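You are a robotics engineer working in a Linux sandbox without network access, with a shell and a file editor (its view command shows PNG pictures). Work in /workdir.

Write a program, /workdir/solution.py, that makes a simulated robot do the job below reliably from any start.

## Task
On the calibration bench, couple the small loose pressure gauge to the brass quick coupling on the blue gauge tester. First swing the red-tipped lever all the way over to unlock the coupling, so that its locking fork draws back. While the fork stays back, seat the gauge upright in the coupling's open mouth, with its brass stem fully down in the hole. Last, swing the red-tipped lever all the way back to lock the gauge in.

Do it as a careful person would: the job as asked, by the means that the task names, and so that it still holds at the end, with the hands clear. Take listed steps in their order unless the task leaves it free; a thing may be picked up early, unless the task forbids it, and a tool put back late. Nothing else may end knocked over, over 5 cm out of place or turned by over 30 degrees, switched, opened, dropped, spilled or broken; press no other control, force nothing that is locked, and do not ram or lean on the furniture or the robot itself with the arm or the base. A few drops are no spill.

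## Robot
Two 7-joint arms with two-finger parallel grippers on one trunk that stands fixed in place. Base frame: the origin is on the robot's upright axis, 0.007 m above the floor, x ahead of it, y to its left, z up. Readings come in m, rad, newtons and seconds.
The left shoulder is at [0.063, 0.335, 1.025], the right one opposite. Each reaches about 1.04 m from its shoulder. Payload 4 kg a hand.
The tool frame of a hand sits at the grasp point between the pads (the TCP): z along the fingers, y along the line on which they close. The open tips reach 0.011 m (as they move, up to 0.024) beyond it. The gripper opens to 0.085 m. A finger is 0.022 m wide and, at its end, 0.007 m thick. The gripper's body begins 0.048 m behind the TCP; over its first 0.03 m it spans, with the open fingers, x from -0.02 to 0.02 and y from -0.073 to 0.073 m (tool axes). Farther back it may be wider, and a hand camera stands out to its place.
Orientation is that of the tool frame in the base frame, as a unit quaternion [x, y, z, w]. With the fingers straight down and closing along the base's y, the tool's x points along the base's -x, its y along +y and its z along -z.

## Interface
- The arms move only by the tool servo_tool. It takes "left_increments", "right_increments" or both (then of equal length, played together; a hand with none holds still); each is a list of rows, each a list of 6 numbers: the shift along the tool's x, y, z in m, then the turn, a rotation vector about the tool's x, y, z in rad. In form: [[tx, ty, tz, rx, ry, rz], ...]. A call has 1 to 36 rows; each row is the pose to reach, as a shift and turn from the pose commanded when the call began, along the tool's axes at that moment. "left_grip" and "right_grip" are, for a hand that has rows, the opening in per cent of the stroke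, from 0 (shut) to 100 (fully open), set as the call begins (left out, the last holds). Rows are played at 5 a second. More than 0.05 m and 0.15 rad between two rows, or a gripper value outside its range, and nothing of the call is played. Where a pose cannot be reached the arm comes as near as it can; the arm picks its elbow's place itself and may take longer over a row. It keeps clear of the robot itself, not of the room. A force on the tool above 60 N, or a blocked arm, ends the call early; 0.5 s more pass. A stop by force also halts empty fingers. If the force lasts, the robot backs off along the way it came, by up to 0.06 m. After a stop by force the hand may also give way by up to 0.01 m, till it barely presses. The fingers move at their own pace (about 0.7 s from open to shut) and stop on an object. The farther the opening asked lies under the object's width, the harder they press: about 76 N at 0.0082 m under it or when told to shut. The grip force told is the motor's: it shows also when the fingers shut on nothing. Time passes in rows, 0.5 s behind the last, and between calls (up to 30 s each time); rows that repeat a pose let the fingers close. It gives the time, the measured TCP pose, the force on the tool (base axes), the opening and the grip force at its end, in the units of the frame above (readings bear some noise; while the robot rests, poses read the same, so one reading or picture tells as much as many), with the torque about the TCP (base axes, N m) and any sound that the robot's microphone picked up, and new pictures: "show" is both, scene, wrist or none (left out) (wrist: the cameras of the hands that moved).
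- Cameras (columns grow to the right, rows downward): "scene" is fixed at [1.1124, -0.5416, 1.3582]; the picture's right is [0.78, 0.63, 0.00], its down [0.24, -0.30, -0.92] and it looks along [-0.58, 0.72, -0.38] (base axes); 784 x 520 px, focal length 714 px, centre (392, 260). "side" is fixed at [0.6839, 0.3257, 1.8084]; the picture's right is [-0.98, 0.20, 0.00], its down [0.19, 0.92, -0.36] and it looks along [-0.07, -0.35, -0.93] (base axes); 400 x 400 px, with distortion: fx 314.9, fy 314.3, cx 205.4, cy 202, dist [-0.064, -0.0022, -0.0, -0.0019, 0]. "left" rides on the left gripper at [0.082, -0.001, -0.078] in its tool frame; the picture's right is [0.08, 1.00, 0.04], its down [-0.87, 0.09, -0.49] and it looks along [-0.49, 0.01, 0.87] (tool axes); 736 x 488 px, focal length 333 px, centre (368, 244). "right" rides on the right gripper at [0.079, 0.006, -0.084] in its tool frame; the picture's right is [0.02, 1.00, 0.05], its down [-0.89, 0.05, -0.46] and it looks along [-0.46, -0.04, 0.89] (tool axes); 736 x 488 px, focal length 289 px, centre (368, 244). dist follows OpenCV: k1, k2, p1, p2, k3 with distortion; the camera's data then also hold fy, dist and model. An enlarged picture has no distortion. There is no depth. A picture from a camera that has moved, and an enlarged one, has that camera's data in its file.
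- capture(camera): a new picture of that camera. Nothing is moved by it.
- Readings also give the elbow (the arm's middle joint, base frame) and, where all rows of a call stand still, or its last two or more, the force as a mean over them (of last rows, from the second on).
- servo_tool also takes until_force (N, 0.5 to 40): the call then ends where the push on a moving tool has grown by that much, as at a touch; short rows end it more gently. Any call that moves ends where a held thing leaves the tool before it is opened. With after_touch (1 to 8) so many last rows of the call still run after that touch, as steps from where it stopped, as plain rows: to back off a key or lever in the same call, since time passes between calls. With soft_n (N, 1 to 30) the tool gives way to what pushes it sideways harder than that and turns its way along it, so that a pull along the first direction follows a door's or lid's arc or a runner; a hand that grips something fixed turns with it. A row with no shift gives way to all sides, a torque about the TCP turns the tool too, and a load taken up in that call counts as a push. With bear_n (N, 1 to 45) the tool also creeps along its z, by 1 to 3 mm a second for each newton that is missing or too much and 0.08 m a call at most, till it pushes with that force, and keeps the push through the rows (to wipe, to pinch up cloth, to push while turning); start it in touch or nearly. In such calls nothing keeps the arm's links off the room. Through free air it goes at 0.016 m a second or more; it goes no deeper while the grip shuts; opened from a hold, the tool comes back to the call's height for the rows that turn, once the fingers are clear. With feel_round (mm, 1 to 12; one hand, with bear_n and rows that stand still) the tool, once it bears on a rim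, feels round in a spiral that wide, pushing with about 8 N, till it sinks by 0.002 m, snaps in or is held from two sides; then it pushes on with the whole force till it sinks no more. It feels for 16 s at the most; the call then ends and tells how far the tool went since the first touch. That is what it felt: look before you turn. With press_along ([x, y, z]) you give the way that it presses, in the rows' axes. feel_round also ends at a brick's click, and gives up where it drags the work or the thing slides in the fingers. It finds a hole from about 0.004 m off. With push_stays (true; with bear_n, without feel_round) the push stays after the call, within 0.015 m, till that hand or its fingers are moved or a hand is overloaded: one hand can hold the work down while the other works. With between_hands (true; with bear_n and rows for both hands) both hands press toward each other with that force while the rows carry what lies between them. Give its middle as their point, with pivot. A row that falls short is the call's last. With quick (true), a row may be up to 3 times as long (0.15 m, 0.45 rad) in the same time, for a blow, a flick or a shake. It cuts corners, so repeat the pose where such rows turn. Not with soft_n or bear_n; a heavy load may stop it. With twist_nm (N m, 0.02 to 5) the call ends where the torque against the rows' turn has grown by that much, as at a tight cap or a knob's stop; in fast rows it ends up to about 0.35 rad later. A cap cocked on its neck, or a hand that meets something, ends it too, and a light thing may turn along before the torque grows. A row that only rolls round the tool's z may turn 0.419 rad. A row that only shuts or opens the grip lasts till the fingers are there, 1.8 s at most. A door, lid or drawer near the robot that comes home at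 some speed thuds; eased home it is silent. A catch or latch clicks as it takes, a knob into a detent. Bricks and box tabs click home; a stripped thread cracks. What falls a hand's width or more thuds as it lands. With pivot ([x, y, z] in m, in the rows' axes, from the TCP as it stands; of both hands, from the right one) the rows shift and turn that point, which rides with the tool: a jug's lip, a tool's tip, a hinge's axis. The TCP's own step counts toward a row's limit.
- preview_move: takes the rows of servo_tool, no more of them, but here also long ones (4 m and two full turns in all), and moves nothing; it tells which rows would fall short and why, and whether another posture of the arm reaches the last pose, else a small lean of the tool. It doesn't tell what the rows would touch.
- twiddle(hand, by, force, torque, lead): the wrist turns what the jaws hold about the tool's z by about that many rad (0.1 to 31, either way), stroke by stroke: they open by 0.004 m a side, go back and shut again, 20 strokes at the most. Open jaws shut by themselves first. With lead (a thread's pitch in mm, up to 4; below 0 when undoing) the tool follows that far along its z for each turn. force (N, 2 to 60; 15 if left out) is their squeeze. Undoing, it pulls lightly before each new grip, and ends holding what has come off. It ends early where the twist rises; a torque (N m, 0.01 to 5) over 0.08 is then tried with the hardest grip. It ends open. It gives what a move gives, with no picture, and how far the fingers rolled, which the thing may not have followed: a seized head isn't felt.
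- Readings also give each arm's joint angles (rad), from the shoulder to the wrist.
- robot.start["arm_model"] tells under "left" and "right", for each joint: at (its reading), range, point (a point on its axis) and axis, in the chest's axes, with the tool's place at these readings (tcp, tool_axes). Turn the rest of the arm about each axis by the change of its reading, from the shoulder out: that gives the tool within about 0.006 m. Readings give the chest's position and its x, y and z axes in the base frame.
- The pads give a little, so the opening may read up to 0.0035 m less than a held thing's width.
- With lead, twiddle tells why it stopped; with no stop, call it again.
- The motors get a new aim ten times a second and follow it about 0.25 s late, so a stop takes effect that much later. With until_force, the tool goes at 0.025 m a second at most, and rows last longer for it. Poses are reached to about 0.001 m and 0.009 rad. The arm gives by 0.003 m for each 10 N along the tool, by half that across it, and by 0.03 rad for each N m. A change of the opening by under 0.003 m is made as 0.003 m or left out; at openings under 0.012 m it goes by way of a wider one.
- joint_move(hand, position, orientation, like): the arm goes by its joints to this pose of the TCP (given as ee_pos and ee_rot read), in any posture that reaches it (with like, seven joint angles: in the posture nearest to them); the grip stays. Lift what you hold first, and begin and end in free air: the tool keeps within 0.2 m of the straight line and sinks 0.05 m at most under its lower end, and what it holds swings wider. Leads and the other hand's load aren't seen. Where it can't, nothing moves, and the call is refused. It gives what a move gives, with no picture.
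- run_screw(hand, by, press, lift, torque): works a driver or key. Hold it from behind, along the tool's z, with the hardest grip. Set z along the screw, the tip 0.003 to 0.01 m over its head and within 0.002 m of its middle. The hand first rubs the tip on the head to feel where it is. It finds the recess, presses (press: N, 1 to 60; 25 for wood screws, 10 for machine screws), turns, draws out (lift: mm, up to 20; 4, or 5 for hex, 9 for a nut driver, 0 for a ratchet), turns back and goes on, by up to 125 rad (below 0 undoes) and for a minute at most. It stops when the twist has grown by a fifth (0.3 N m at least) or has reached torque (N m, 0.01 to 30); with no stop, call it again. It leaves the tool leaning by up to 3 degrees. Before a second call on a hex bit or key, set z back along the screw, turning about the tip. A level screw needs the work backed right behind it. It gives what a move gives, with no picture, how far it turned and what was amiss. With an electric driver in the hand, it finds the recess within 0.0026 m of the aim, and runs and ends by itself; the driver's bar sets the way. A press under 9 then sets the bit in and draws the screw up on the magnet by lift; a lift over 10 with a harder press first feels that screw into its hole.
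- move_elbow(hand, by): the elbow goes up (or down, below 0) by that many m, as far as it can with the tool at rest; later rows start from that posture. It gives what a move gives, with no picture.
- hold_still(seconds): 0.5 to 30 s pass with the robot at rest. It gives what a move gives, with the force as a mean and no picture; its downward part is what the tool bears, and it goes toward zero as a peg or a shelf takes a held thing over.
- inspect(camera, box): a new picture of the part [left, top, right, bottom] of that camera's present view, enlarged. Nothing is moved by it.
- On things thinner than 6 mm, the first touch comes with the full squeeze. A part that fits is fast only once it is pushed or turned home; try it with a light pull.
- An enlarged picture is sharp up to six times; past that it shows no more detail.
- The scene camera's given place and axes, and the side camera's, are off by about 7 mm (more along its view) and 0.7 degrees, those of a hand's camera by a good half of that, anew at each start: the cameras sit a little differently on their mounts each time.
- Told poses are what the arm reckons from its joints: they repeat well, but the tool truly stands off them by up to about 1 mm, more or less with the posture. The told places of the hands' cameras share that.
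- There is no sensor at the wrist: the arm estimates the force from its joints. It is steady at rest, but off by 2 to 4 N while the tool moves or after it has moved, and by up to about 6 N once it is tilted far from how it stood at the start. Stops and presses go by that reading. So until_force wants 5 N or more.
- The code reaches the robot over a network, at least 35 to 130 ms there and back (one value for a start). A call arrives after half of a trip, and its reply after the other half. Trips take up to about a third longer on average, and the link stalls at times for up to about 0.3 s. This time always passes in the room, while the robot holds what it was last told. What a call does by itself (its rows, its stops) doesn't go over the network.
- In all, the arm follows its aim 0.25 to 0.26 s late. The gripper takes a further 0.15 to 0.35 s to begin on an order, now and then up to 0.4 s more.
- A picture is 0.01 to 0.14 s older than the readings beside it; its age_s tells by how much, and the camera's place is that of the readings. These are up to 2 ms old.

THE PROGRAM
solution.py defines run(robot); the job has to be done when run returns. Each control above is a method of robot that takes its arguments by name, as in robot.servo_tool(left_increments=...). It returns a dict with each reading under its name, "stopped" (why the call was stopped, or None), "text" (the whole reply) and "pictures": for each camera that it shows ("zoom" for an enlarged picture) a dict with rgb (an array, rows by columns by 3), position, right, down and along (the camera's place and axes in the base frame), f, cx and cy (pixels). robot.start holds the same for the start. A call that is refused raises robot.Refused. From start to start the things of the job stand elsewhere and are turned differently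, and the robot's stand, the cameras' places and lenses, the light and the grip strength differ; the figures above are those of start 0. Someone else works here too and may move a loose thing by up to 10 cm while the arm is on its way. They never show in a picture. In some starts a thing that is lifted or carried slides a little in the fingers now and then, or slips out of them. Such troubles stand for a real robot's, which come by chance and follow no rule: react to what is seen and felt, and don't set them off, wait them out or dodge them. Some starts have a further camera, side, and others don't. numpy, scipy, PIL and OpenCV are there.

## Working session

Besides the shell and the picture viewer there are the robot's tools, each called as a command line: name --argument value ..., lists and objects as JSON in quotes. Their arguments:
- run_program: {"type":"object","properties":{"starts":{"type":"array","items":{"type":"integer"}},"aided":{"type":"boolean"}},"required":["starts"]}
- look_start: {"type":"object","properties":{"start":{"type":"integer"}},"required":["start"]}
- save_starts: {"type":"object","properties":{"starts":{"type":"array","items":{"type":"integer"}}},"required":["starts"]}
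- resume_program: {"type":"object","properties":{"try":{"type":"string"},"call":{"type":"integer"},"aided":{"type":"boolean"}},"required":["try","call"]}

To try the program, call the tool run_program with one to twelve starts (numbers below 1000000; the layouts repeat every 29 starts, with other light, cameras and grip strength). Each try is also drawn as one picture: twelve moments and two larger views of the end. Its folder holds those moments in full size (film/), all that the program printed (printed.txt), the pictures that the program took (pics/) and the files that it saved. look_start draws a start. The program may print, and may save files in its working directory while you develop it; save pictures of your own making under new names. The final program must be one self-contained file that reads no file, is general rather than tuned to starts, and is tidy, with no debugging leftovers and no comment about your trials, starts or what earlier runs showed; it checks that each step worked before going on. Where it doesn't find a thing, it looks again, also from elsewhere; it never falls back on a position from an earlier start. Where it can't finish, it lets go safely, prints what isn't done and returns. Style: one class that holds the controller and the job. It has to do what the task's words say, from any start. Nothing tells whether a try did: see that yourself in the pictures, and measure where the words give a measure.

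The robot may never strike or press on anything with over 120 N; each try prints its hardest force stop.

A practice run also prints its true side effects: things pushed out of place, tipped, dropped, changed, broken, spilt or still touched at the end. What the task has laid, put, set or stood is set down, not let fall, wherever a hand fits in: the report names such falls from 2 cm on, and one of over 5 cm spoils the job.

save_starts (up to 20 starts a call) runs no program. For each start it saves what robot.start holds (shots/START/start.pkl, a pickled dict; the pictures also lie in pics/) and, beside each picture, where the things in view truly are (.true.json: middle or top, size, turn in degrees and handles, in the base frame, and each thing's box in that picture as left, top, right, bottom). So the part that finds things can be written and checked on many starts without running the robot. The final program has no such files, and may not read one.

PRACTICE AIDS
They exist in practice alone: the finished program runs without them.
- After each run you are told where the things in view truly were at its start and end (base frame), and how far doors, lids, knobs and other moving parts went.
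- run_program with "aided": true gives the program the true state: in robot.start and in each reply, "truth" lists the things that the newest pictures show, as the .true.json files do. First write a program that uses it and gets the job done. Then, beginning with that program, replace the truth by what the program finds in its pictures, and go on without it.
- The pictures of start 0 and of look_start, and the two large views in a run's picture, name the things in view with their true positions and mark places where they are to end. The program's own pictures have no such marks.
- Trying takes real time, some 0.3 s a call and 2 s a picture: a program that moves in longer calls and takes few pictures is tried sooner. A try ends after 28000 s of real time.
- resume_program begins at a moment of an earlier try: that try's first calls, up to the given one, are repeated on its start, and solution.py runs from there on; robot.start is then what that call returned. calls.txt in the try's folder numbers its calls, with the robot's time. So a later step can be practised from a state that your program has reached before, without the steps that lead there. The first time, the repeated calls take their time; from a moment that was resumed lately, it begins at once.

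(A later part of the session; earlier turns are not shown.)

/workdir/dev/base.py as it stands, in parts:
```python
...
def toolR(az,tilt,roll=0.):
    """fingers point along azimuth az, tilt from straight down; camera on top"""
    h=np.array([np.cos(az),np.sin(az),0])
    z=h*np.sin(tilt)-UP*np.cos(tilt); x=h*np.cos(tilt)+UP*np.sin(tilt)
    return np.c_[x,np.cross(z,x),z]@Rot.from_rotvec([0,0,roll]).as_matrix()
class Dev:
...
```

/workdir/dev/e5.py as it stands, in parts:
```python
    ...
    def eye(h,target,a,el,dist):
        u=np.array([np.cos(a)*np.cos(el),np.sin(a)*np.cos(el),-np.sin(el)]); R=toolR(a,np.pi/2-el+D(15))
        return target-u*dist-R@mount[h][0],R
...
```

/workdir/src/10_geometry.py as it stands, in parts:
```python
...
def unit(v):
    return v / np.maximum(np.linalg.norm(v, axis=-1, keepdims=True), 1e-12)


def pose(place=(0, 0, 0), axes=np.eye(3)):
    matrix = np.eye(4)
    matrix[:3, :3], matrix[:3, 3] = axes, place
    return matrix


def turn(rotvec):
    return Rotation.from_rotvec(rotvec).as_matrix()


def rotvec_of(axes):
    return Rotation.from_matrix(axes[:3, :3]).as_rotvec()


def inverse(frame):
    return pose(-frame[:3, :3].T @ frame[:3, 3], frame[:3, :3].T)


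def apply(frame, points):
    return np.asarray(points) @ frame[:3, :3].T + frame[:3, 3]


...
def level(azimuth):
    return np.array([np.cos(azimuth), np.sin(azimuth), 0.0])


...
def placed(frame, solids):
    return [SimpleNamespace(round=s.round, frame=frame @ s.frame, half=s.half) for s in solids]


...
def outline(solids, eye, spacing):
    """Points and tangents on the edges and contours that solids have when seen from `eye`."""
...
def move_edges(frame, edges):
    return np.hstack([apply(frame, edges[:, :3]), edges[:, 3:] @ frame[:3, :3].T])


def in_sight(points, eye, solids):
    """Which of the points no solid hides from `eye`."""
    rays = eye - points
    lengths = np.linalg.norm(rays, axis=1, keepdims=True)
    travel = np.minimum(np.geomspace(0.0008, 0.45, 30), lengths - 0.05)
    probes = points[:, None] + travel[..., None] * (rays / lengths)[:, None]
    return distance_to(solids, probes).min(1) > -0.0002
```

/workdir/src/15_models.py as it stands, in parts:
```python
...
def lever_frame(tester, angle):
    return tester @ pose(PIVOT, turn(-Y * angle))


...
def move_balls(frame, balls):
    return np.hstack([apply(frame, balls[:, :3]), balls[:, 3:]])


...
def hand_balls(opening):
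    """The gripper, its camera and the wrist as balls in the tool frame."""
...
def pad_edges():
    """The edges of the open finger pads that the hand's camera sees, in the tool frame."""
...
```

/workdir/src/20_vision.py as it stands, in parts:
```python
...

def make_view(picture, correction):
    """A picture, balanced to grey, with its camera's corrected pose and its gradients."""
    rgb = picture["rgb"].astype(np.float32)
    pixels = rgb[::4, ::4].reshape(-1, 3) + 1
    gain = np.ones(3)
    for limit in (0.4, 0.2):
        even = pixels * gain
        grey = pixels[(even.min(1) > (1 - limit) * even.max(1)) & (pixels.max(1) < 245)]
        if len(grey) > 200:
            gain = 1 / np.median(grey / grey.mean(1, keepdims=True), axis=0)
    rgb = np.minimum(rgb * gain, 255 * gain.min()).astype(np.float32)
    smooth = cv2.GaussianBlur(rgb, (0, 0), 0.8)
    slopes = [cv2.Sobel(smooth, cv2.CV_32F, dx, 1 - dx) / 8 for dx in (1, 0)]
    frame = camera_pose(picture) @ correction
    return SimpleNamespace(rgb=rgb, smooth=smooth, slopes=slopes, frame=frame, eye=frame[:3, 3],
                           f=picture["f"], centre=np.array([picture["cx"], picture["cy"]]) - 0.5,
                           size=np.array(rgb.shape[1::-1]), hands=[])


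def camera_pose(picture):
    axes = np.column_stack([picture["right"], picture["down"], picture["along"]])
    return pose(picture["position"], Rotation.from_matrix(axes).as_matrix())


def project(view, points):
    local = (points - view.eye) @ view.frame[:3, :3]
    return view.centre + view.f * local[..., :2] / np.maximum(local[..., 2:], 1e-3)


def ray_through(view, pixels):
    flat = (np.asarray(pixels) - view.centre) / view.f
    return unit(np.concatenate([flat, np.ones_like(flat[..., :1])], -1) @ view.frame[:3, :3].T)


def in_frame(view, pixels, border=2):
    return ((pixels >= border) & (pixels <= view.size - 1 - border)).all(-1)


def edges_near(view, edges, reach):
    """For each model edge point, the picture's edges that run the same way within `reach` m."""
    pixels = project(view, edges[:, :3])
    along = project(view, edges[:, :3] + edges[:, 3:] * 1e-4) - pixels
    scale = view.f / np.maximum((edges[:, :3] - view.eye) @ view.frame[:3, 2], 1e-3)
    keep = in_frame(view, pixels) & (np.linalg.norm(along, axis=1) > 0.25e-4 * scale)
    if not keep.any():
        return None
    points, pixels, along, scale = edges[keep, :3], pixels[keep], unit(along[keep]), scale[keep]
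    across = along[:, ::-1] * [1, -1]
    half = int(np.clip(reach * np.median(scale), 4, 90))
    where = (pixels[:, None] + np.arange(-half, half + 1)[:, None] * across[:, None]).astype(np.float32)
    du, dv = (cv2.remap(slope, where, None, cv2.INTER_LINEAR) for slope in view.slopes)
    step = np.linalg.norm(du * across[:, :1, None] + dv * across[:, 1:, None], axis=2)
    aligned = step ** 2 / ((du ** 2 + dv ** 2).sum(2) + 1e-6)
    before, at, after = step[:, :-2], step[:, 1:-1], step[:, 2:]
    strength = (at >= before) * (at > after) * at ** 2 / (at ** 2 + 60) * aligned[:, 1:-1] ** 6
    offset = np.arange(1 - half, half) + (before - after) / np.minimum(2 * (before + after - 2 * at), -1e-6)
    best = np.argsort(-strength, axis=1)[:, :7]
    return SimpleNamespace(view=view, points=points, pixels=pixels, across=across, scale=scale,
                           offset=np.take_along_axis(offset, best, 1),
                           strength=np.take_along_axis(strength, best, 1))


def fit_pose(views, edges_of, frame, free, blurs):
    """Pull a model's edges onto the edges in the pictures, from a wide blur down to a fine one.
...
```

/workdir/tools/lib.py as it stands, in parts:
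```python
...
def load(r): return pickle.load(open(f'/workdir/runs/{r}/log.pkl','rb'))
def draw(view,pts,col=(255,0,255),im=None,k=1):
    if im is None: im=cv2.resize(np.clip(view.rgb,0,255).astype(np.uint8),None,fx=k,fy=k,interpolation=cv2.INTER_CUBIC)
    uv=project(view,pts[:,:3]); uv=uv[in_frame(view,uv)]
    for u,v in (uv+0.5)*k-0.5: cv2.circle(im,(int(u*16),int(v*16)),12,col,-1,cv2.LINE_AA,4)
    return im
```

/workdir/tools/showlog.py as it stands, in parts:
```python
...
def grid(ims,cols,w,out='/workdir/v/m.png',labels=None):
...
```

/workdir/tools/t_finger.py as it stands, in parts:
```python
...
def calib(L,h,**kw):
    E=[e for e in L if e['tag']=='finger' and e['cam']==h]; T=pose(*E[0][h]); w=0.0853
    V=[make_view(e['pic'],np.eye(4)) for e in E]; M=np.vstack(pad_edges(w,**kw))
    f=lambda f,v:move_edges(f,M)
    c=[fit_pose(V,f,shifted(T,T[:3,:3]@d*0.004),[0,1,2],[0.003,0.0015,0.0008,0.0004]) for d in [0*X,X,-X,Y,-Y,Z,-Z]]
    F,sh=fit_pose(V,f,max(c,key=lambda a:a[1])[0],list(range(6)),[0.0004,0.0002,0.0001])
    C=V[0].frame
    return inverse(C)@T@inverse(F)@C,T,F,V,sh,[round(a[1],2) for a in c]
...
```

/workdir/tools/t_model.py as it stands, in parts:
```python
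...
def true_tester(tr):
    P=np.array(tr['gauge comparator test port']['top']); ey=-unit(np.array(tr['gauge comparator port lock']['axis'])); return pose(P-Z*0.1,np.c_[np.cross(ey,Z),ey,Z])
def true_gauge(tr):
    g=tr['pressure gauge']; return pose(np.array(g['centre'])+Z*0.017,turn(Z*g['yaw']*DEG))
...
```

View /workdir/v/m.png

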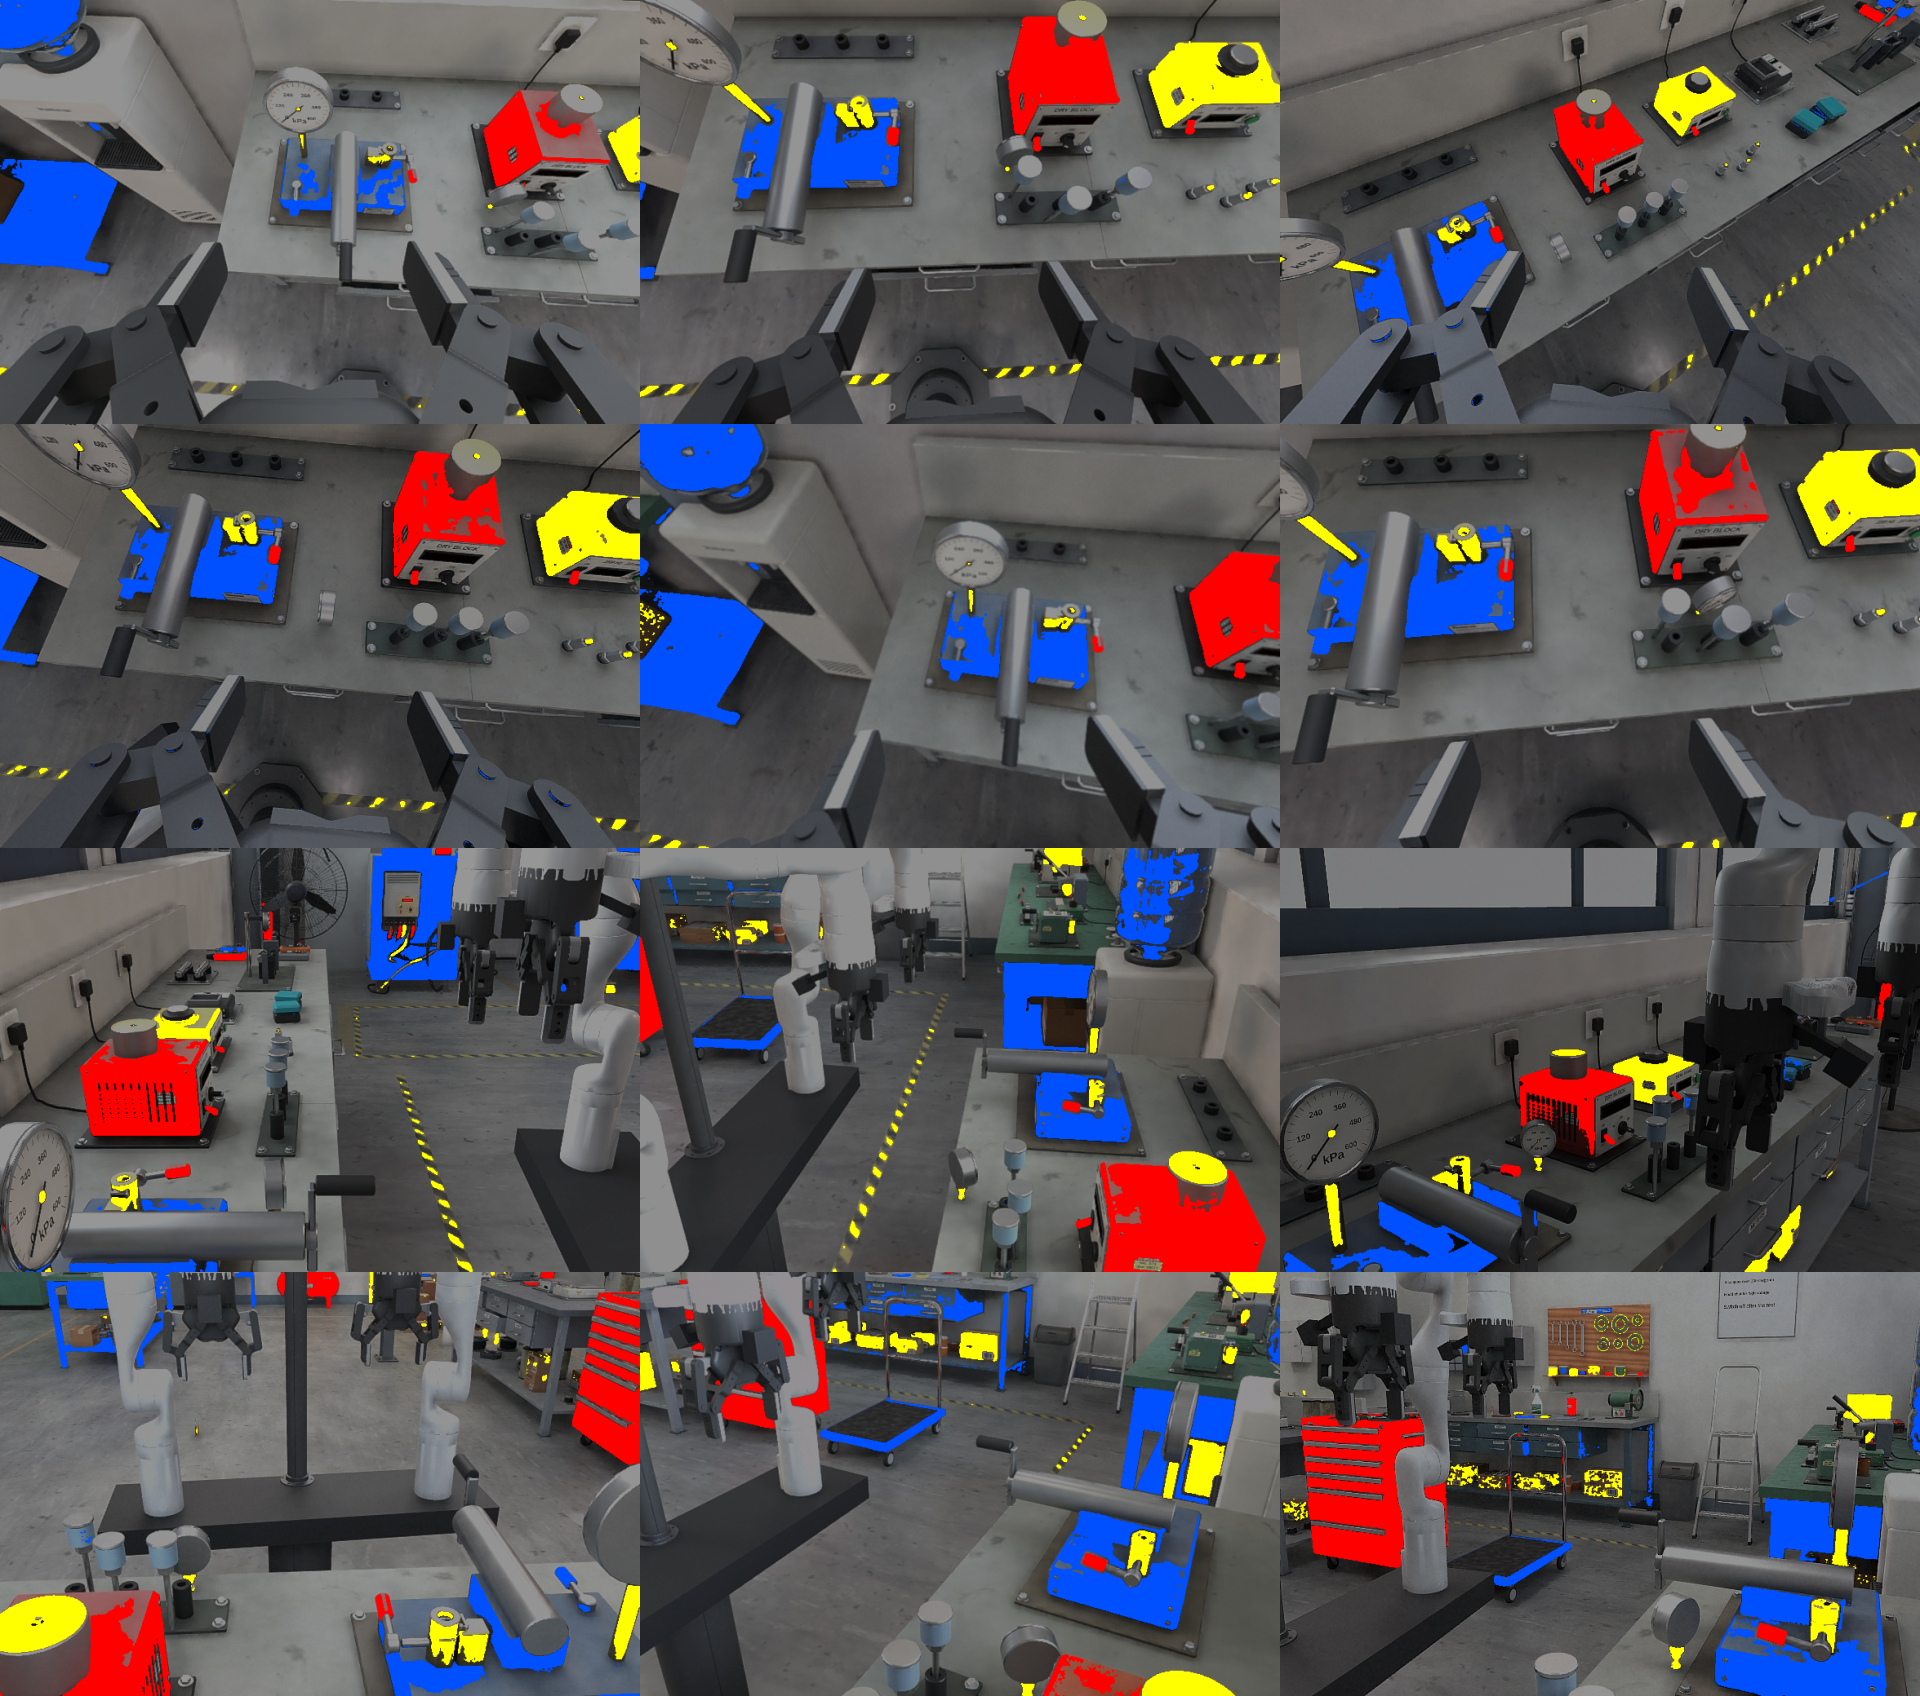

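```bash
cd /workdir && python3 - <<'E'
s=open('src/20_vision.py').read()
a=s.index('def make_view'); b=s.index('def camera_pose')
s=s[:a]+'''def balanced(rgb):
    """The picture without its colour cast."""
    pixels = rgb[::4, ::4].reshape(-1, 3) + 1.0
    gain = np.ones(3)
    for limit in (0.4, 0.2):
        even = pixels * gain
        grey = pixels[(even.min(1) > (1 - limit) * even.max(1)) & (pixels.max(1) < 245)]
        if len(grey) > 200:
            gain = 1 / np.median(grey / grey.mean(1, keepdims=True), axis=0)
    return np.minimum(rgb * gain, 255 * gain.min()).astype(np.float32)


def make_view(picture, correction, robot_balls=()):
    """A picture with its camera's corrected pose, its gradients, colours and what the robot hides."""
    rgb = balanced(picture["rgb"])
    smooth = cv2.GaussianBlur(rgb, (0, 0), 0.8)
    hue, saturation, value = cv2.split(cv2.cvtColor(smooth / 255, cv2.COLOR_RGB2HSV))
    saturation[value < 0.15] = 0
    frame = camera_pose(picture) @ correction
    view = SimpleNamespace(
        rgb=rgb, smooth=smooth, slopes=[cv2.Sobel(smooth, cv2.CV_32F, dx, 1 - dx) / 8 for dx in (1, 0)],
        brass=(hue > 27) & (hue < 62) & (saturation > 0.32),
        blue=(hue > 195) & (hue < 240) & (saturation > 0.22),
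        red=((hue > 340) | (hue < 14)) & (saturation > 0.32),
        frame=frame, eye=frame[:3, 3], f=picture["f"], size=np.array(rgb.shape[1::-1]),
        centre=np.array([picture["cx"], picture["cy"]]) - 0.5,
        free_depth=np.full(rgb.shape[:2], 9, np.float32))
    for ball in sorted(robot_balls, key=lambda ball: -depth_in(view, ball[:3])):
        depth = depth_in(view, ball[:3])
        if depth > 1.5 * ball[3]:
            cv2.circle(view.free_depth, np.rint(project(view, ball[:3])).astype(int),
                       round(view.f * ball[3] / depth), float(depth), -1)
    return view


'''+s[b:]
s=s.replace('''def ray_through''','''def depth_in(view, points):
    return (points - view.eye) @ view.frame[:3, 2]


def ray_through''')
s=s.replace('''def edges_near''','''def sight_of(view, points):
    """Where points lie in a view, as an index into its arrays, and which of them it shows."""
    pixels = project(view, points)
    column, row = np.moveaxis(np.clip(pixels + 0.5, 0, view.size - 1).astype(int), -1, 0)
    return (row, column), in_frame(view, pixels) & (depth_in(view, points) < view.free_depth[row, column])


def colour_share(views, colour, points):
    """For each group of points (the last axis but one), the share that is seen in this colour."""
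    hits, count = 0, 1
    for view in views:
        where, shown = sight_of(view, points)
        hits, count = hits + (getattr(view, colour)[where] & shown).sum(-1), count + shown.sum(-1)
    return hits / count


def brass_rays(view, height, least, most):
    """Rays through the brass spots that would be `least` to `most` m wide at this height."""
    mask = cv2.morphologyEx(view.brass.astype(np.uint8), cv2.MORPH_CLOSE, np.ones((3, 3)))
    _, _, stats, centres = cv2.connectedComponentsWithStats(mask)
    rays = ray_through(view, centres[1:])
    width = np.sqrt(stats[1:, 4]) * depth_in(view, at_height(view, rays, height)) / view.f
    return rays[(width > least) & (width < most)]


def at_height(view, rays, height):
    return view.eye + rays * (height - view.eye[2]) / np.minimum(rays[..., 2:], -1e-3)


def edges_near''')
s=s.replace('''    scale = view.f / np.maximum((edges[:, :3] - view.eye) @ view.frame[:3, 2], 1e-3)
    keep = in_frame(view, pixels) &''','''    scale = view.f / np.maximum(depth_in(view, edges[:, :3]), 1e-3)
    keep = sight_of(view, edges[:, :3])[1] &''')
s+='''

def visible_edges(solids, spacing, screens=()):
    """The edges of a model for fit_pose, without those that it hides itself or that `screens` hide."""
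    def edges_of(frame, view):
        there = placed(frame, solids)
        edges = outline(there, view.eye, spacing)
        edges = edges[sight_of(view, edges[:, :3])[1]]
        return edges[in_sight(edges[:, :3], view.eye, [*there, *screens])]
    return edges_of
'''
open('src/20_vision.py','w').write(s)
E
cat > src/30_finders.py <<'E'


# ---------------------------------------------------------------- finding the things

SHIFT, UPRIGHT, ANY_WAY = [0, 1, 2], [0, 1, 2, 5], [0, 1, 2, 3, 4, 5]


def grid_of(*ranges):
    return np.stack(np.meshgrid(*ranges), -1).reshape(-1, len(ranges))


def camera_correction(views, tool):
    """How a hand's camera truly sits, from its views of the open fingers, and how well they fit."""
    pads = pad_edges()

    def edges_of(frame, _):
        return move_edges(frame, pads)

    fits = [fit_pose(views, edges_of, tool @ pose(0.004 * way), SHIFT, (0.003, 0.0015, 0.0008, 0.0004))
            for way in (0 * X, X, -X, Y, -Y, Z, -Z)]
    seen, share = fit_pose(views, edges_of, best_of(fits)[0], ANY_WAY, (0.0004, 0.0002, 0.0001))
    camera = views[0].frame
    return inverse(camera) @ tool @ inverse(seen) @ camera, share


def best_of(fits):
    return max(fits, key=lambda fit: fit[1], default=(None, 0.0))


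def search_tester(views):
    """The tester's frame and how well it fits: a brass coupling at its place on a blue body."""
    blue = grid_of(np.linspace(-105, 60, 6), (-38, -10, 20, 50, 160, 190, 240), 57) / 1000
    other = np.vstack([grid_of(np.linspace(-150, 120, 6), (-95, 300), 5), grid_of((-150, 150), (0, 200), 5),
                       grid_of(np.linspace(-200, 10, 8), 100, 120)]) / 1000
    brass = np.array([(0, 0, 80), (0, 0, 100), (0, 30, 80), (0, 30, 95), (11, 200, 90), (11, 200, 130)]) / 1000
    red = np.array([apply(lever_frame(np.eye(4), angle * DEG), np.outer((0.048, 0.055, 0.062), Z))
                    for angle in range(0, 81, 10)])
    origins = [at_height(view, ray, bench + 0.09) - Z * 0.09 + shift
               for view in views for bench in np.arange(0.72, 0.99, 0.02)
               for ray in brass_rays(view, bench + 0.09, 0.012, 0.09)
               for shift in grid_of((-0.015, 0, 0.015), (-0.025, -0.01, 0.005), 0)]
    origins = np.reshape(origins, (-1, 3))
    around = grid_of((-0.05, 0, 0.05), (-0.05, 0, 0.05), 0.057)
    origins = origins[colour_share(views, "blue", origins[:, None] + around) > 0.2]
    guesses = []
    for yaw in np.arange(-90, 91, 5) * DEG if len(origins) else ():
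        def share(colour, points):
            return colour_share(views, colour, origins[:, None] + points @ turn(-Z * yaw))

        score = (share("blue", blue) - share("blue", other) + share("brass", brass)
                 + 0.5 * np.max([share("red", tip) for tip in red], axis=0))
        guesses.append((pose(origins[score.argmax()], turn(Z * yaw)), score.max()))
    edges_of = visible_edges(FIXED_PARTS + COUPLING, 0.012)
    return best_of([fit_pose(views, edges_of, guess, UPRIGHT, (0.012, 0.008, 0.005, 0.003, 0.002, 0.0015))
                    for guess, score in sorted(guesses, key=lambda guess: -guess[1])[:3] if score > 0.9])


def search_lever(views, tester):
    """The lever's angle and the share of its tip that is seen red there."""
    angles = np.arange(-10, 91) * DEG
    tip = grid_of((-0.005, 0, 0.005), 0, np.linspace(0.043, 0.067, 7))
    redness = colour_share(views, "red", np.array([apply(lever_frame(tester, a), tip) for a in angles]))
    edges_of = visible_edges(LEVER, 0.002)
    near = angles[redness >= 0.8 * redness.max()]
    support = [edge_support(views, edges_of, lever_frame(tester, angle), 0.0007) for angle in near]
    return near[np.argmax(support)], redness.max()


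def edge_support(views, edges_of, frame, blur):
    return fit_pose(views, edges_of, frame, [], [blur])[1]


def edge_pixels(view):
    return cv2.Canny(view.smooth.astype(np.uint8), 25, 50, L2gradient=True) > 0


def clutter_points(views, bench):
    """Points on the edges of what stands on the bench, from the height at which the views agree."""
    heights = bench + np.arange(-0.06, 0.32, 0.004)
    patch = grid_of((-2, 0, 2), (-2, 0, 2))
    clouds = []
    for view in views:
        pixels = np.argwhere(edge_pixels(view) & (view.free_depth > 1))[::2, ::-1]
        pixels = (pixels[in_frame(view, pixels, 3), None] + patch).astype(np.float32)[:30000]
        own, rays = cv2.remap(view.smooth, pixels, None, cv2.INTER_LINEAR), ray_through(view, pixels)
        costs = []
        for height in heights:
            points, misses = at_height(view, rays, height), []
            for other in views:
                if other is not view:
                    miss = own - cv2.remap(other.smooth, project(other, points).astype(np.float32), None,
                                           cv2.INTER_LINEAR, borderValue=(999, 999, 999))
                    misses.append(np.abs(miss).reshape(len(miss), -1).mean(1))
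            costs.append(np.sort(misses, axis=0)[:3].mean(0))
        best, costs = np.argmin(costs, axis=0), np.array(costs)
        rival = np.where(np.abs(np.arange(len(heights))[:, None] - best) > 4, costs, np.inf).min(0)
        sure = (costs.min(0) < 0.7 * rival) & (costs.min(0) < 4 + 0.4 * own.std(1).mean(1))
        clouds.append(at_height(view, rays[:, 4], heights[best, None])[sure & (heights[best] > bench + 0.008)])
    points = np.vstack(clouds)
    witnesses = sum(cKDTree(cloud).query(points)[0] < 0.005 for cloud in clouds)
    return points[witnesses >= 3]


def edge_nearness(view, width):
    """For eight directions, how much nearer than its neighbours each pixel is to an edge of it."""
    du, dv = view.slopes
    across = np.arctan2(2 * (du * dv).sum(2), (du ** 2 - dv ** 2).sum(2)) / 2
    edges, maps = edge_pixels(view), []
    for way in np.arange(8) * np.pi / 8:
        others = ~(edges & (np.abs(np.cos(across - way)) < 0.34))
        near = np.exp(-0.5 * (np.minimum(cv2.distanceTransform(others.astype(np.uint8), cv2.DIST_L2, 3), 999)
                              / width) ** 2)
        maps.append(near - 0.7 * cv2.blur(near, (int(16 * width),) * 2))
    return np.dstack(maps)


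def likeliest_cases(views, centres, normals):
    """Of many places and directions for the gauge's case, a few whose rims lie best on edges."""
    score = np.zeros(len(centres))
    angle = np.arange(24) * 150 * DEG + np.arange(24) // 12 * 15 * DEG
    side = np.repeat([1.0, -1.0], 12)
    for view in views:
        nearness = edge_nearness(view, max(1.0, 0.003 * view.f / max(np.median(depth_in(view, centres)), 0.15)))
        for part in np.array_split(np.arange(len(centres)), len(centres) // 4000 + 1):
            normal = normals[part, None]
            across = unit(np.cross(normal, (0.3, 0.5, 0.81)))
            out = across * np.cos(angle)[:, None] + np.cross(normal, across) * np.sin(angle)[:, None]
            face = normal * side[:, None]
            rim = centres[part, None] + out * CASE_RADIUS + face * CASE_DEPTH / 2
            way = project(view, rim + np.cross(normal, out) * 1e-3) - project(view, rim)
            way = np.rint(np.arctan2(way[..., 1], way[..., 0]) * 8 / np.pi).astype(int) % 8
            where, shown = sight_of(view, rim)
            shown &= np.maximum(*(np.einsum("...i,...i", v, view.eye - rim) for v in (out, face))) > 0
            score[part] += (nearness[(*where, way)] * shown).sum(1) / np.maximum(shown.sum(1), 14)
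        keep = np.argsort(-score)[:max(len(score) // 4, 20000)]
        centres, normals, score = centres[keep], normals[keep], score[keep]
    cases = []
    while len(centres) and len(cases) < 6:
        across = unit(np.cross(normals[0], (0.01, 0.02, 1)))
        cases.append(pose(centres[0], np.column_stack([across, normals[0], np.cross(across, normals[0])])))
        apart = (np.linalg.norm(centres - centres[0], axis=1) > 0.02) | (np.abs(normals @ normals[0]) < 0.8)
        centres, normals = centres[apart], normals[apart]
    return cases


def resting_cases(places):
    """Middles and normals of the case where the gauge stands, leans or lies at these places."""
    sideways = [level(yaw) for yaw in np.arange(12) * 15 * DEG]
    rests = [(height, normal) for height in (STEM_END, CASE_RADIUS) for normal in sideways]
    rests.append((CASE_DEPTH / 2, Z))
    return (np.vstack([places + Z * height for height, _ in rests]),
            np.repeat([normal for _, normal in rests], len(places), axis=0))
E
cd tools && cat > t_find.py <<'E'
from t_model import *
def balls_of(e): return np.vstack([move_balls(pose(*e[h]),hand_balls(round(e[h[0]+'o'],3))) for h in ('left','right')])
def views_of(L,tags,K): return [make_view(e['pic'],K[e['cam']],balls_of(e)) for e in L if e['tag'] in tags]
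def err(a,b): D=inverse(b)@a; return (D[:3,3]*1000).round(1),(rotvec_of(D)/DEG).round(1)
if __name__=='__main__':
  ims=[]
  for r in ['007_start12','007_start17','007_start22']:
    L=load(r); K={h:calib(L,h)[0] for h in ('left','right')}; T0=true_tester(L[-1]['truth']); G0=true_gauge(L[-1]['truth'])
    t=time.time(); V=views_of(L,['over'],K); T,sh=search_tester(V); print(r,'tester',round(sh,2),err(T,T0),time.time()-t)
    V=views_of(L,['survey'],K)
    T,sh=fit_pose(V,visible_edges(FIXED_PARTS+COUPLING,0.008),T,UPRIGHT,(0.004,0.002,0.001)); print('  ',round(sh,2),err(T,T0))
    t=time.time(); a,rd=search_lever(views_of(L,['port'],K),T); print('   lever',a/DEG,rd,time.time()-t)
    t=time.time(); P=clutter_points(V,T[2,3]); print('   stereo',len(P),time.time()-t)
    t=time.time(); places=apply(T,grid_of(np.arange(-0.3,0.25,0.006),np.arange(-0.55,0.2,0.006),0)); C=likeliest_cases(V,*resting_cases(places)); print('   cases',time.time()-t)
    for c in C:
        F,sh=fit_pose(V,visible_edges(GAUGE[:4],0.003),c,ANY_WAY,(0.003,0.002,0.001,0.0007)); print('     ',((c[:3,3]-G0[:3,3])*1000).round(),round(sh,2),((F[:3,3]-G0[:3,3])*1000).round(),round(abs(F[:3,1]@G0[:3,1]),3))
    Q=apply(inverse(T),P); Q=Q[np.argsort(Q[:,2])]; im=np.zeros((800,1200,3),np.uint8); col=cv2.applyColorMap(np.clip(Q[:,2]/0.25*255,0,255).astype(np.uint8)[:,None],cv2.COLORMAP_JET)[:,0,::-1]
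    for q,c in zip(Q,col): cv2.circle(im,(int(350-q[1]*1000),int(400-q[0]*1000)),2,[int(x) for x in c],-1)
    ims.append(im); im=V[2].rgb.copy(); im[V[2].free_depth<1]*=[1.5,1,0.5]; ims.append(draw(V[2],P,im=np.clip(im,0,255).astype(np.uint8)))
  grid(ims,2,900)
E
python3 t_find.py
```

```text
007_start12 tester 0.45 (array([ 0.9, -0.1, -1.2]), array([ 0. ,  0. , -0.2])) 0.7307839393615723
   0.48 (array([-0.9, -0.9, -0.2]), array([ 0. ,  0. , -0.2]))
   lever 81.0 0.972972972972973 0.08210253715515137
   stereo 11654 6.092688322067261
   cases 2.0917835235595703
      [-2. -3. -0.] 0.34 [-1. -1. -0.] 1.0
      [ 52. 341.  -0.] 0.13 [ 60. 340.  -9.] 0.35
      [-122.  -58.  -34.] 0.15 [-114.  -64.  -81.] 0.973
      [-25. 218. -34.] 0.19 [-25. 216. -42.] 0.174
      [ 79. -24.  -0.] 0.12 [ 79. -25.   0.] 0.037
      [-35. 247. -34.] 0.11 [-36. 248. -38.] 0.007
007_start17 tester 0.44 (array([-1.5, -0.3,  1.6]), array([0. , 0. , 0.3])) 0.7084195613861084
   0.44 (array([-0.4, -0.1,  1.2]), array([0. , 0. , 0.4]))
   lever 86.0 0.8947368421052632 0.057591915130615234
   stereo 10042 6.242929458618164
   cases 2.1076531410217285
      [-1. -1.  1.] 0.31 [0. 0. 0.] 1.0
      [ 11. -14. -33.] 0.3 [-0.  0.  0.] 1.0
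      [-99. -45. -33.] 0.17 [-97. -47. -45.] 0.948
      [-97.   3. -33.] 0.18 [-96.   0. -41.] 0.944
      [225.  79. -33.] 0.19 [235.  76. -37.] 0.283
      [-95.  45. -33.] 0.16 [-92.  57. -47.] 0.942
007_start22 tester 0.47 (array([0.5, 0. , 1.3]), array([ 0. ,  0. , -0.1])) 0.473238468170166
   0.45 (array([ 0.6, -0.1,  1.4]), array([ 0.,  0., -0.]))
   lever 83.0 0.9767441860465116 0.13410305976867676
   stereo 11141 5.982276916503906
   cases 2.142751693725586
      [-4.  0.  1.] 0.34 [0. 1. 0.] 1.0
      [  61. -105.  -55.] 0.14 [  63. -107.  -52.] 0.512
      [  39. -127.  -33.] 0.17 [  44. -127.  -51.] 0.01
      [284.  62. -33.] 0.16 [274.  57. -20.] 0.999
      [-229.   46.  -33.] 0.17 [-250.   70.  -97.] 0.026
      [310.  87. -33.] 0.17 [306.  84. -28.] 0.992
```

View /workdir/v/m.png

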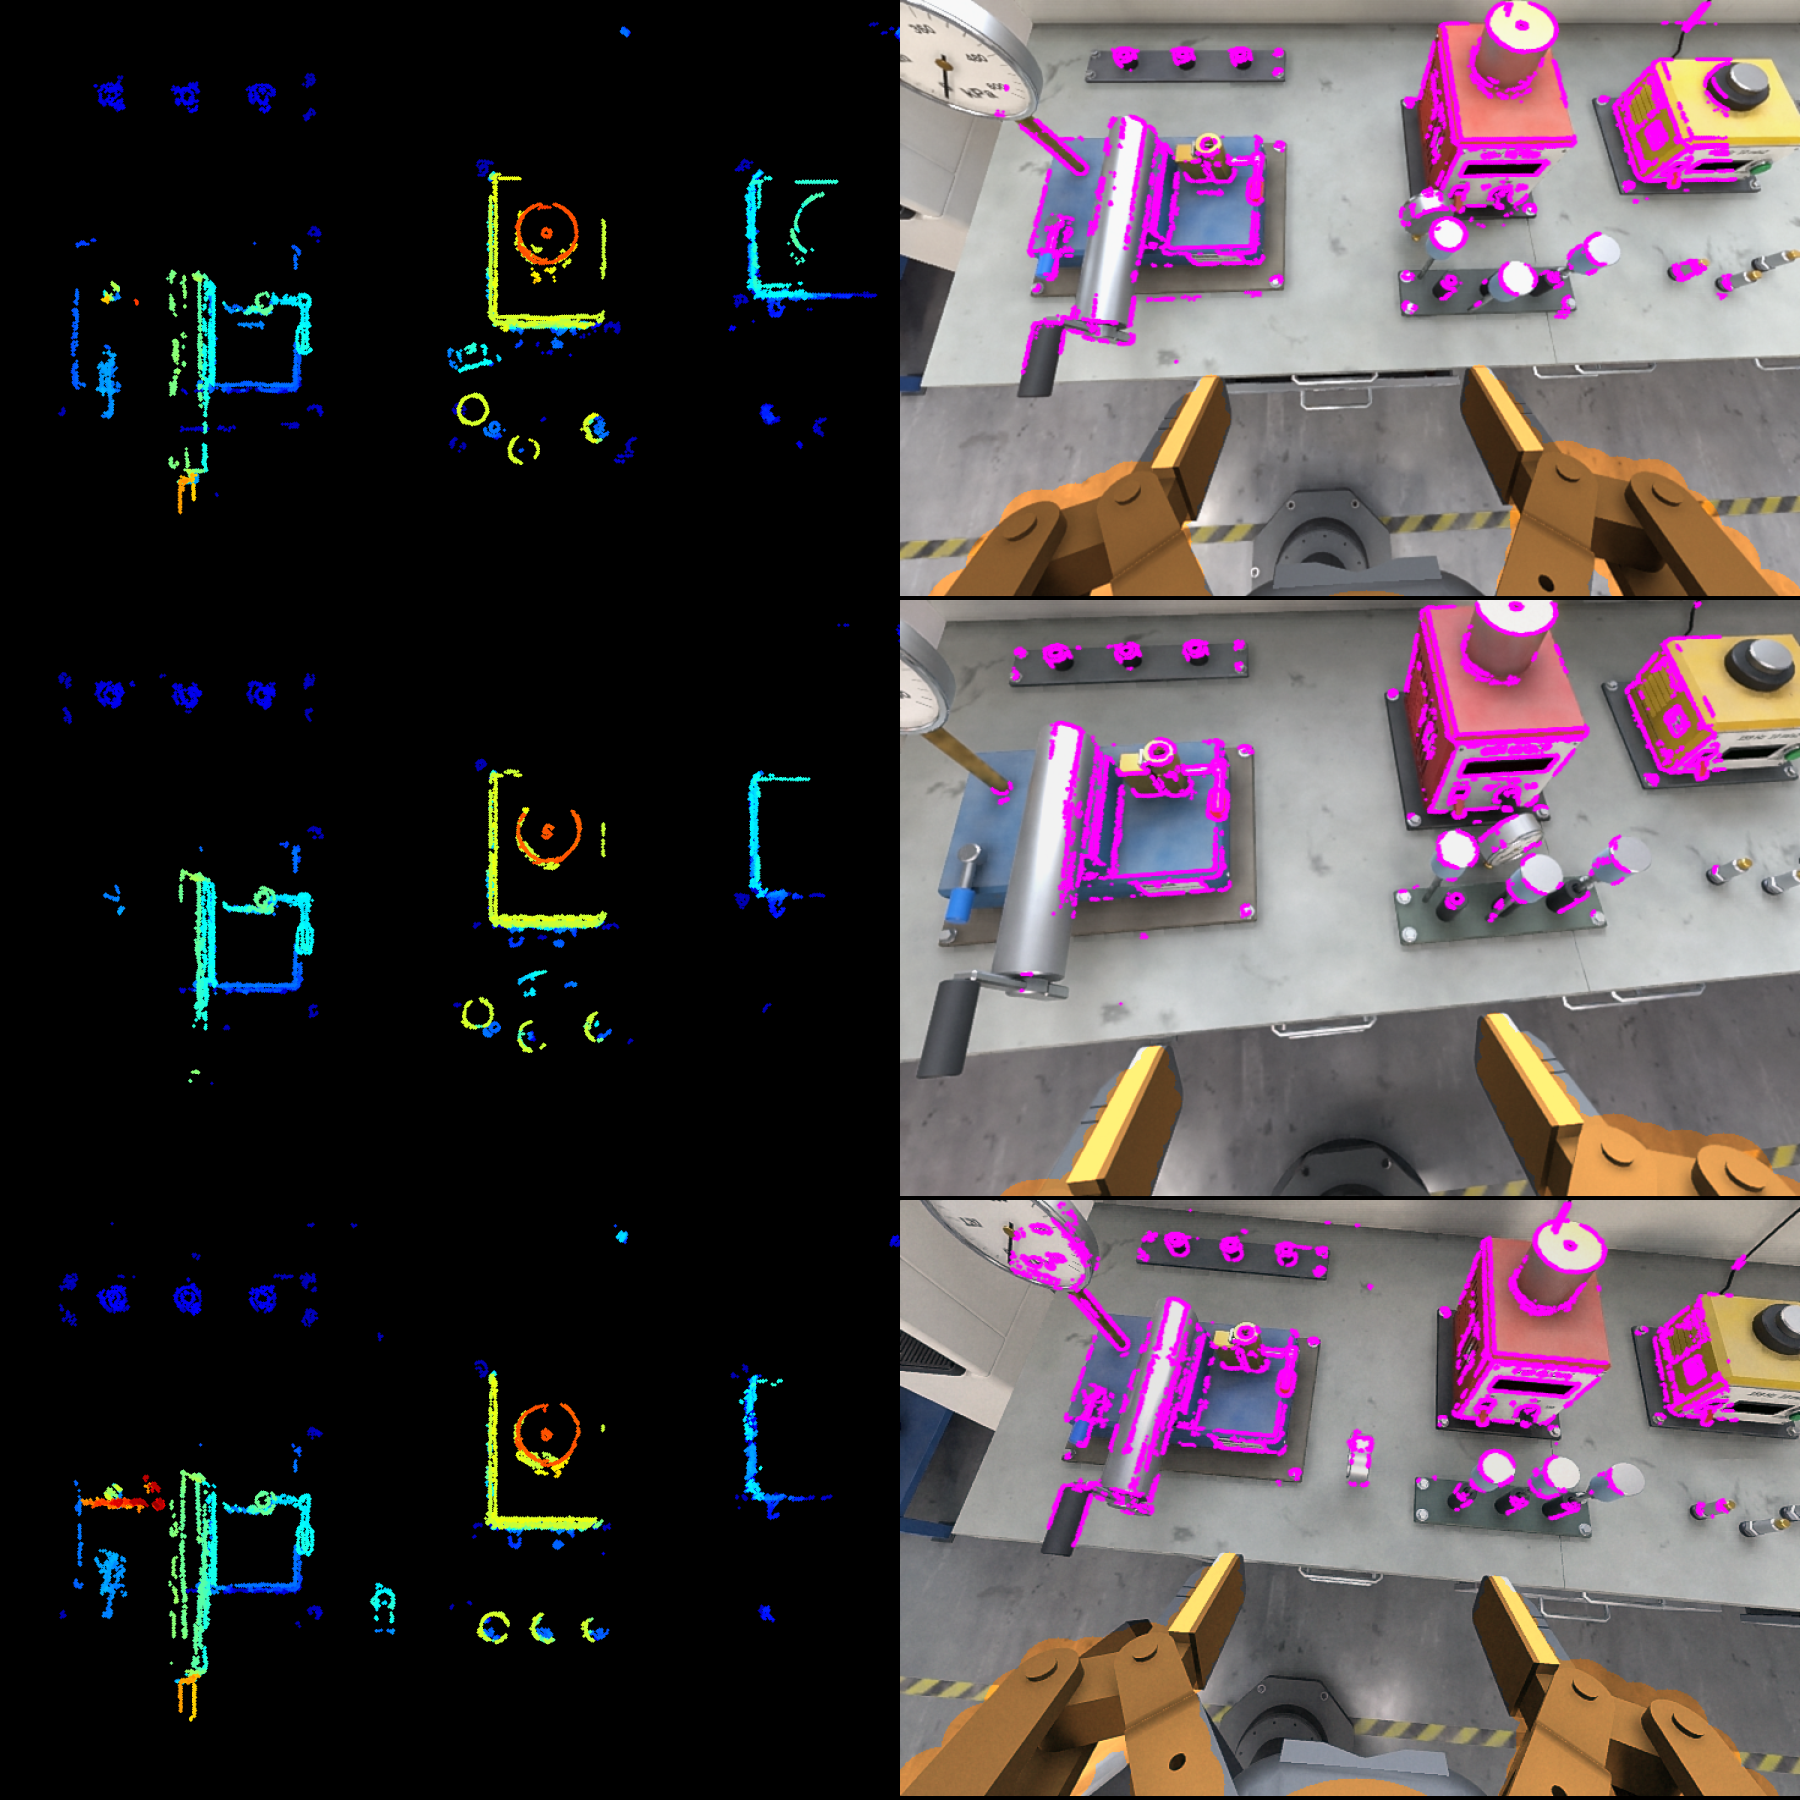

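```bash
cd /workdir && cat > dev/e7.py <<'E'
def run(robot):
    d=Dev(robot); D=np.radians
    def show(r): print({k:v for k,v in r.items() if k not in('pictures','truth')})
    show(robot.preview_move(right_increments=[[0,0,-0.05,0,0,0],[-0.1,0,-0.05,0,0,0]]))
    show(robot.preview_move(right_increments=[[0,0,-0.05,0,0,0],[-0.6,0,-0.05,0,0,0],[0,0,0,0,0,2.0],[0,0,0,0,0,-2.0]]))
    show(robot.joint_move(hand='right',position=[0.48,-0.28,1.33],orientation=list(map(float,Rot.from_matrix(toolR(D(-10),D(50))).as_quat())),like=[0.2,0.3,0,1.4,0,0.5,0]))
    show(robot.move_elbow(hand='right',by=0.1))
    show(robot.hold_still(seconds=0.5))
    show(robot.servo_tool(right_increments=[[0]*6],right_grip=40))
    r=robot.servo_tool(right_increments=[[0.01,0,0,0,0,0]]*3,show='wrist'); show(r); print({k:v for k,v in r['pictures']['right'].items() if k!='rgb'})
    robot.servo_tool(right_increments=[[0.03,0,0,0,0,0]]*3)
    r=robot.inspect(camera='right',box=[100,100,300,300]); show(r); print({k:v if k!='rgb' else v.shape for k,v in r['pictures']['zoom'].items()})
    print(robot.Refused.__mro__)
E
cat dev/base.py dev/e7.py > solution.py
```

```text
(no output)
```

run_program --starts '[0]' --aided true

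```text
start 0: the program ran to its end; ended at 15 s after 9 calls; force stops 0; side effects: none; picture: runs/010_start0/film.png
truly, at the start (base frame, m): gauge comparator port lock middle [0.878, -0.002, 0.934], turned to 80.0 degrees (shut 0.0, open 80.0); pressure gauge middle [0.693, -0.002, 0.894], turned -176.0 degrees; gauge comparator test port top [0.909, 0.055, 0.943], turned -89.0 degrees; gauge comparator screw pump middle [0.652, 0.148, 0.985], turned to -0.0 degrees (shut 0.0, open 3600.0); temperature probe middle [0.769, -0.213, 0.921], turned -43.0 degrees; temperature probe middle [0.732, -0.338, 0.921], turned -110.0 degrees
truly, at the end (base frame, m): gauge comparator port lock middle [0.878, -0.002, 0.934], turned to 80.0 degrees (shut 0.0, open 80.0); pressure gauge middle [0.693, -0.002, 0.894], turned -176.0 degrees; gauge comparator test port top [0.909, 0.055, 0.943], turned -89.0 degrees; gauge comparator screw pump middle [0.652, 0.148, 0.985], turned to -0.0 degrees (shut 0.0, open 3600.0)
truly, parts that move: gauge comparator port lock turns from 0 (shut) to 80 (open) degrees: 80 at the start, 80 to 80 on the way, 80 at the end; gauge comparator screw pump turns from 0 (shut) to 3600 (open) degrees: -0 at the start, -0 to -0 on the way, -0 at the end
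t: 14.0\nleft_ee_pos: [0.3348, 0.1719, 1.1875]\nleft_ee_rot: [0.0, 1.0, 0.0, 0.0]\nleft_ft_force: [0.9, -0.8, -0.1]\nleft_mean force: [0.85, -0.71, -0.07]\nleft_torque: [0.17, 0.35, 0.05]\nleft_opening: 0.0853\nleft_finger_force: 0.0\nleft_joint angles: [0.562, 0.016, 0.045, 1.391, 0.0, 1.735, 2.625]\nleft_elbow: [0.0681, 0.3311, 1.4459]\nright_ee_pos: [0.4865, -0.2811, 1.3371]\nright_ee_rot: [0.903, -0.079, 0.42, 0.038]\nright_ft_force: [-3.5, 1.2, 0.8]\nright_mean force: [-3.36, 0.96, 0.73]\nright_torque: [-0.36, -0.01, -0.29]\nright_opening: 0.0338\nright_finger_force: 0.1\nright_joint angles: [-0.297, -0.23, -0.476, 1.44, 0.215, 1.094, -0.405]\nright_elbow: [-0.0361, -0.307, 1.4341]\nright joints allow a turn about the tool's z of: [3.665, -3.665]\nchest position: [-0.0, -0.0002, 1.0248]\nchest axes: [[1.0, 0.0, 0.0], [0.0, 1.0, 0.0], [0.0, 0.0, 1.0]]", 't': 14.0, 'left_ee_pos': [0.3348, 0.1719, 1.1875], 'left_ee_rot': [0.0, 1.0, 0.0, 0.0], 'left_ft_force': [0.9, -0.8, -0.1], 'left_mean force': [0.85, -0.71, -0.07], 'left_torque': [0.17, 0.35, 0.05], 'left_opening': 0.0853, 'left_finger_force': 0.0, 'left_joint angles': [0.562, 0.016, 0.045, 1.391, 0.0, 1.735, 2.625], 'left_elbow': [0.0681, 0.3311, 1.4459], 'right_ee_pos': [0.4865, -0.2811, 1.3371], 'right_ee_rot': [0.903, -0.079, 0.42, 0.038], 'right_ft_force': [-3.5, 1.2, 0.8], 'right_mean force': [-3.36, 0.96, 0.73], 'right_torque': [-0.36, -0.01, -0.29], 'right_opening': 0.0338, 'right_finger_force': 0.1, 'right_joint angles': [-0.297, -0.23, -0.476, 1.44, 0.215, 1.094, -0.405], 'right_elbow': [-0.0361, -0.307, 1.4341], "right joints allow a turn about the tool's z of": [3.665, -3.665], 'chest position': [-0.0, -0.0002, 1.0248], 'chest axes': [[1.0, 0.0, 0.0], [0.0, 1.0, 0.0], [0.0, 0.0, 1.0]]}
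{'position': array([ 0.4726, -0.2838,  1.4517]), 'right': array([-0.1185, -0.9929, -0.0141]), 'down': array([-0.9184,  0.1151, -0.3786]), 'along': array([ 0.3775, -0.032 , -0.9254]), 'f': 288.6, 'cx': 368.0, 'cy': 244.0, 'age_s': 0.031}
{'stopped': None, 'text': '2.44 times; it has an f, cx and cy of its own', '2.44 times; it has an f, cx and cy of its own': ''}
{'position': array([ 0.4914, -0.2872,  1.4753]), 'right': array([-0.1184, -0.9929, -0.014 ]), 'down': array([-0.9183,  0.1149, -0.3789]), 'along': array([ 0.3778, -0.032 , -0.9254]), 'f': 704.1, 'cx': 777.9, 'cy': 351.4, 'age_s': 0.023, 'rgb': (488, 736, 3)}
(<class '__main__.Refused'>, <class 'Exception'>, <class 'BaseException'>, <class 'object'>)
```

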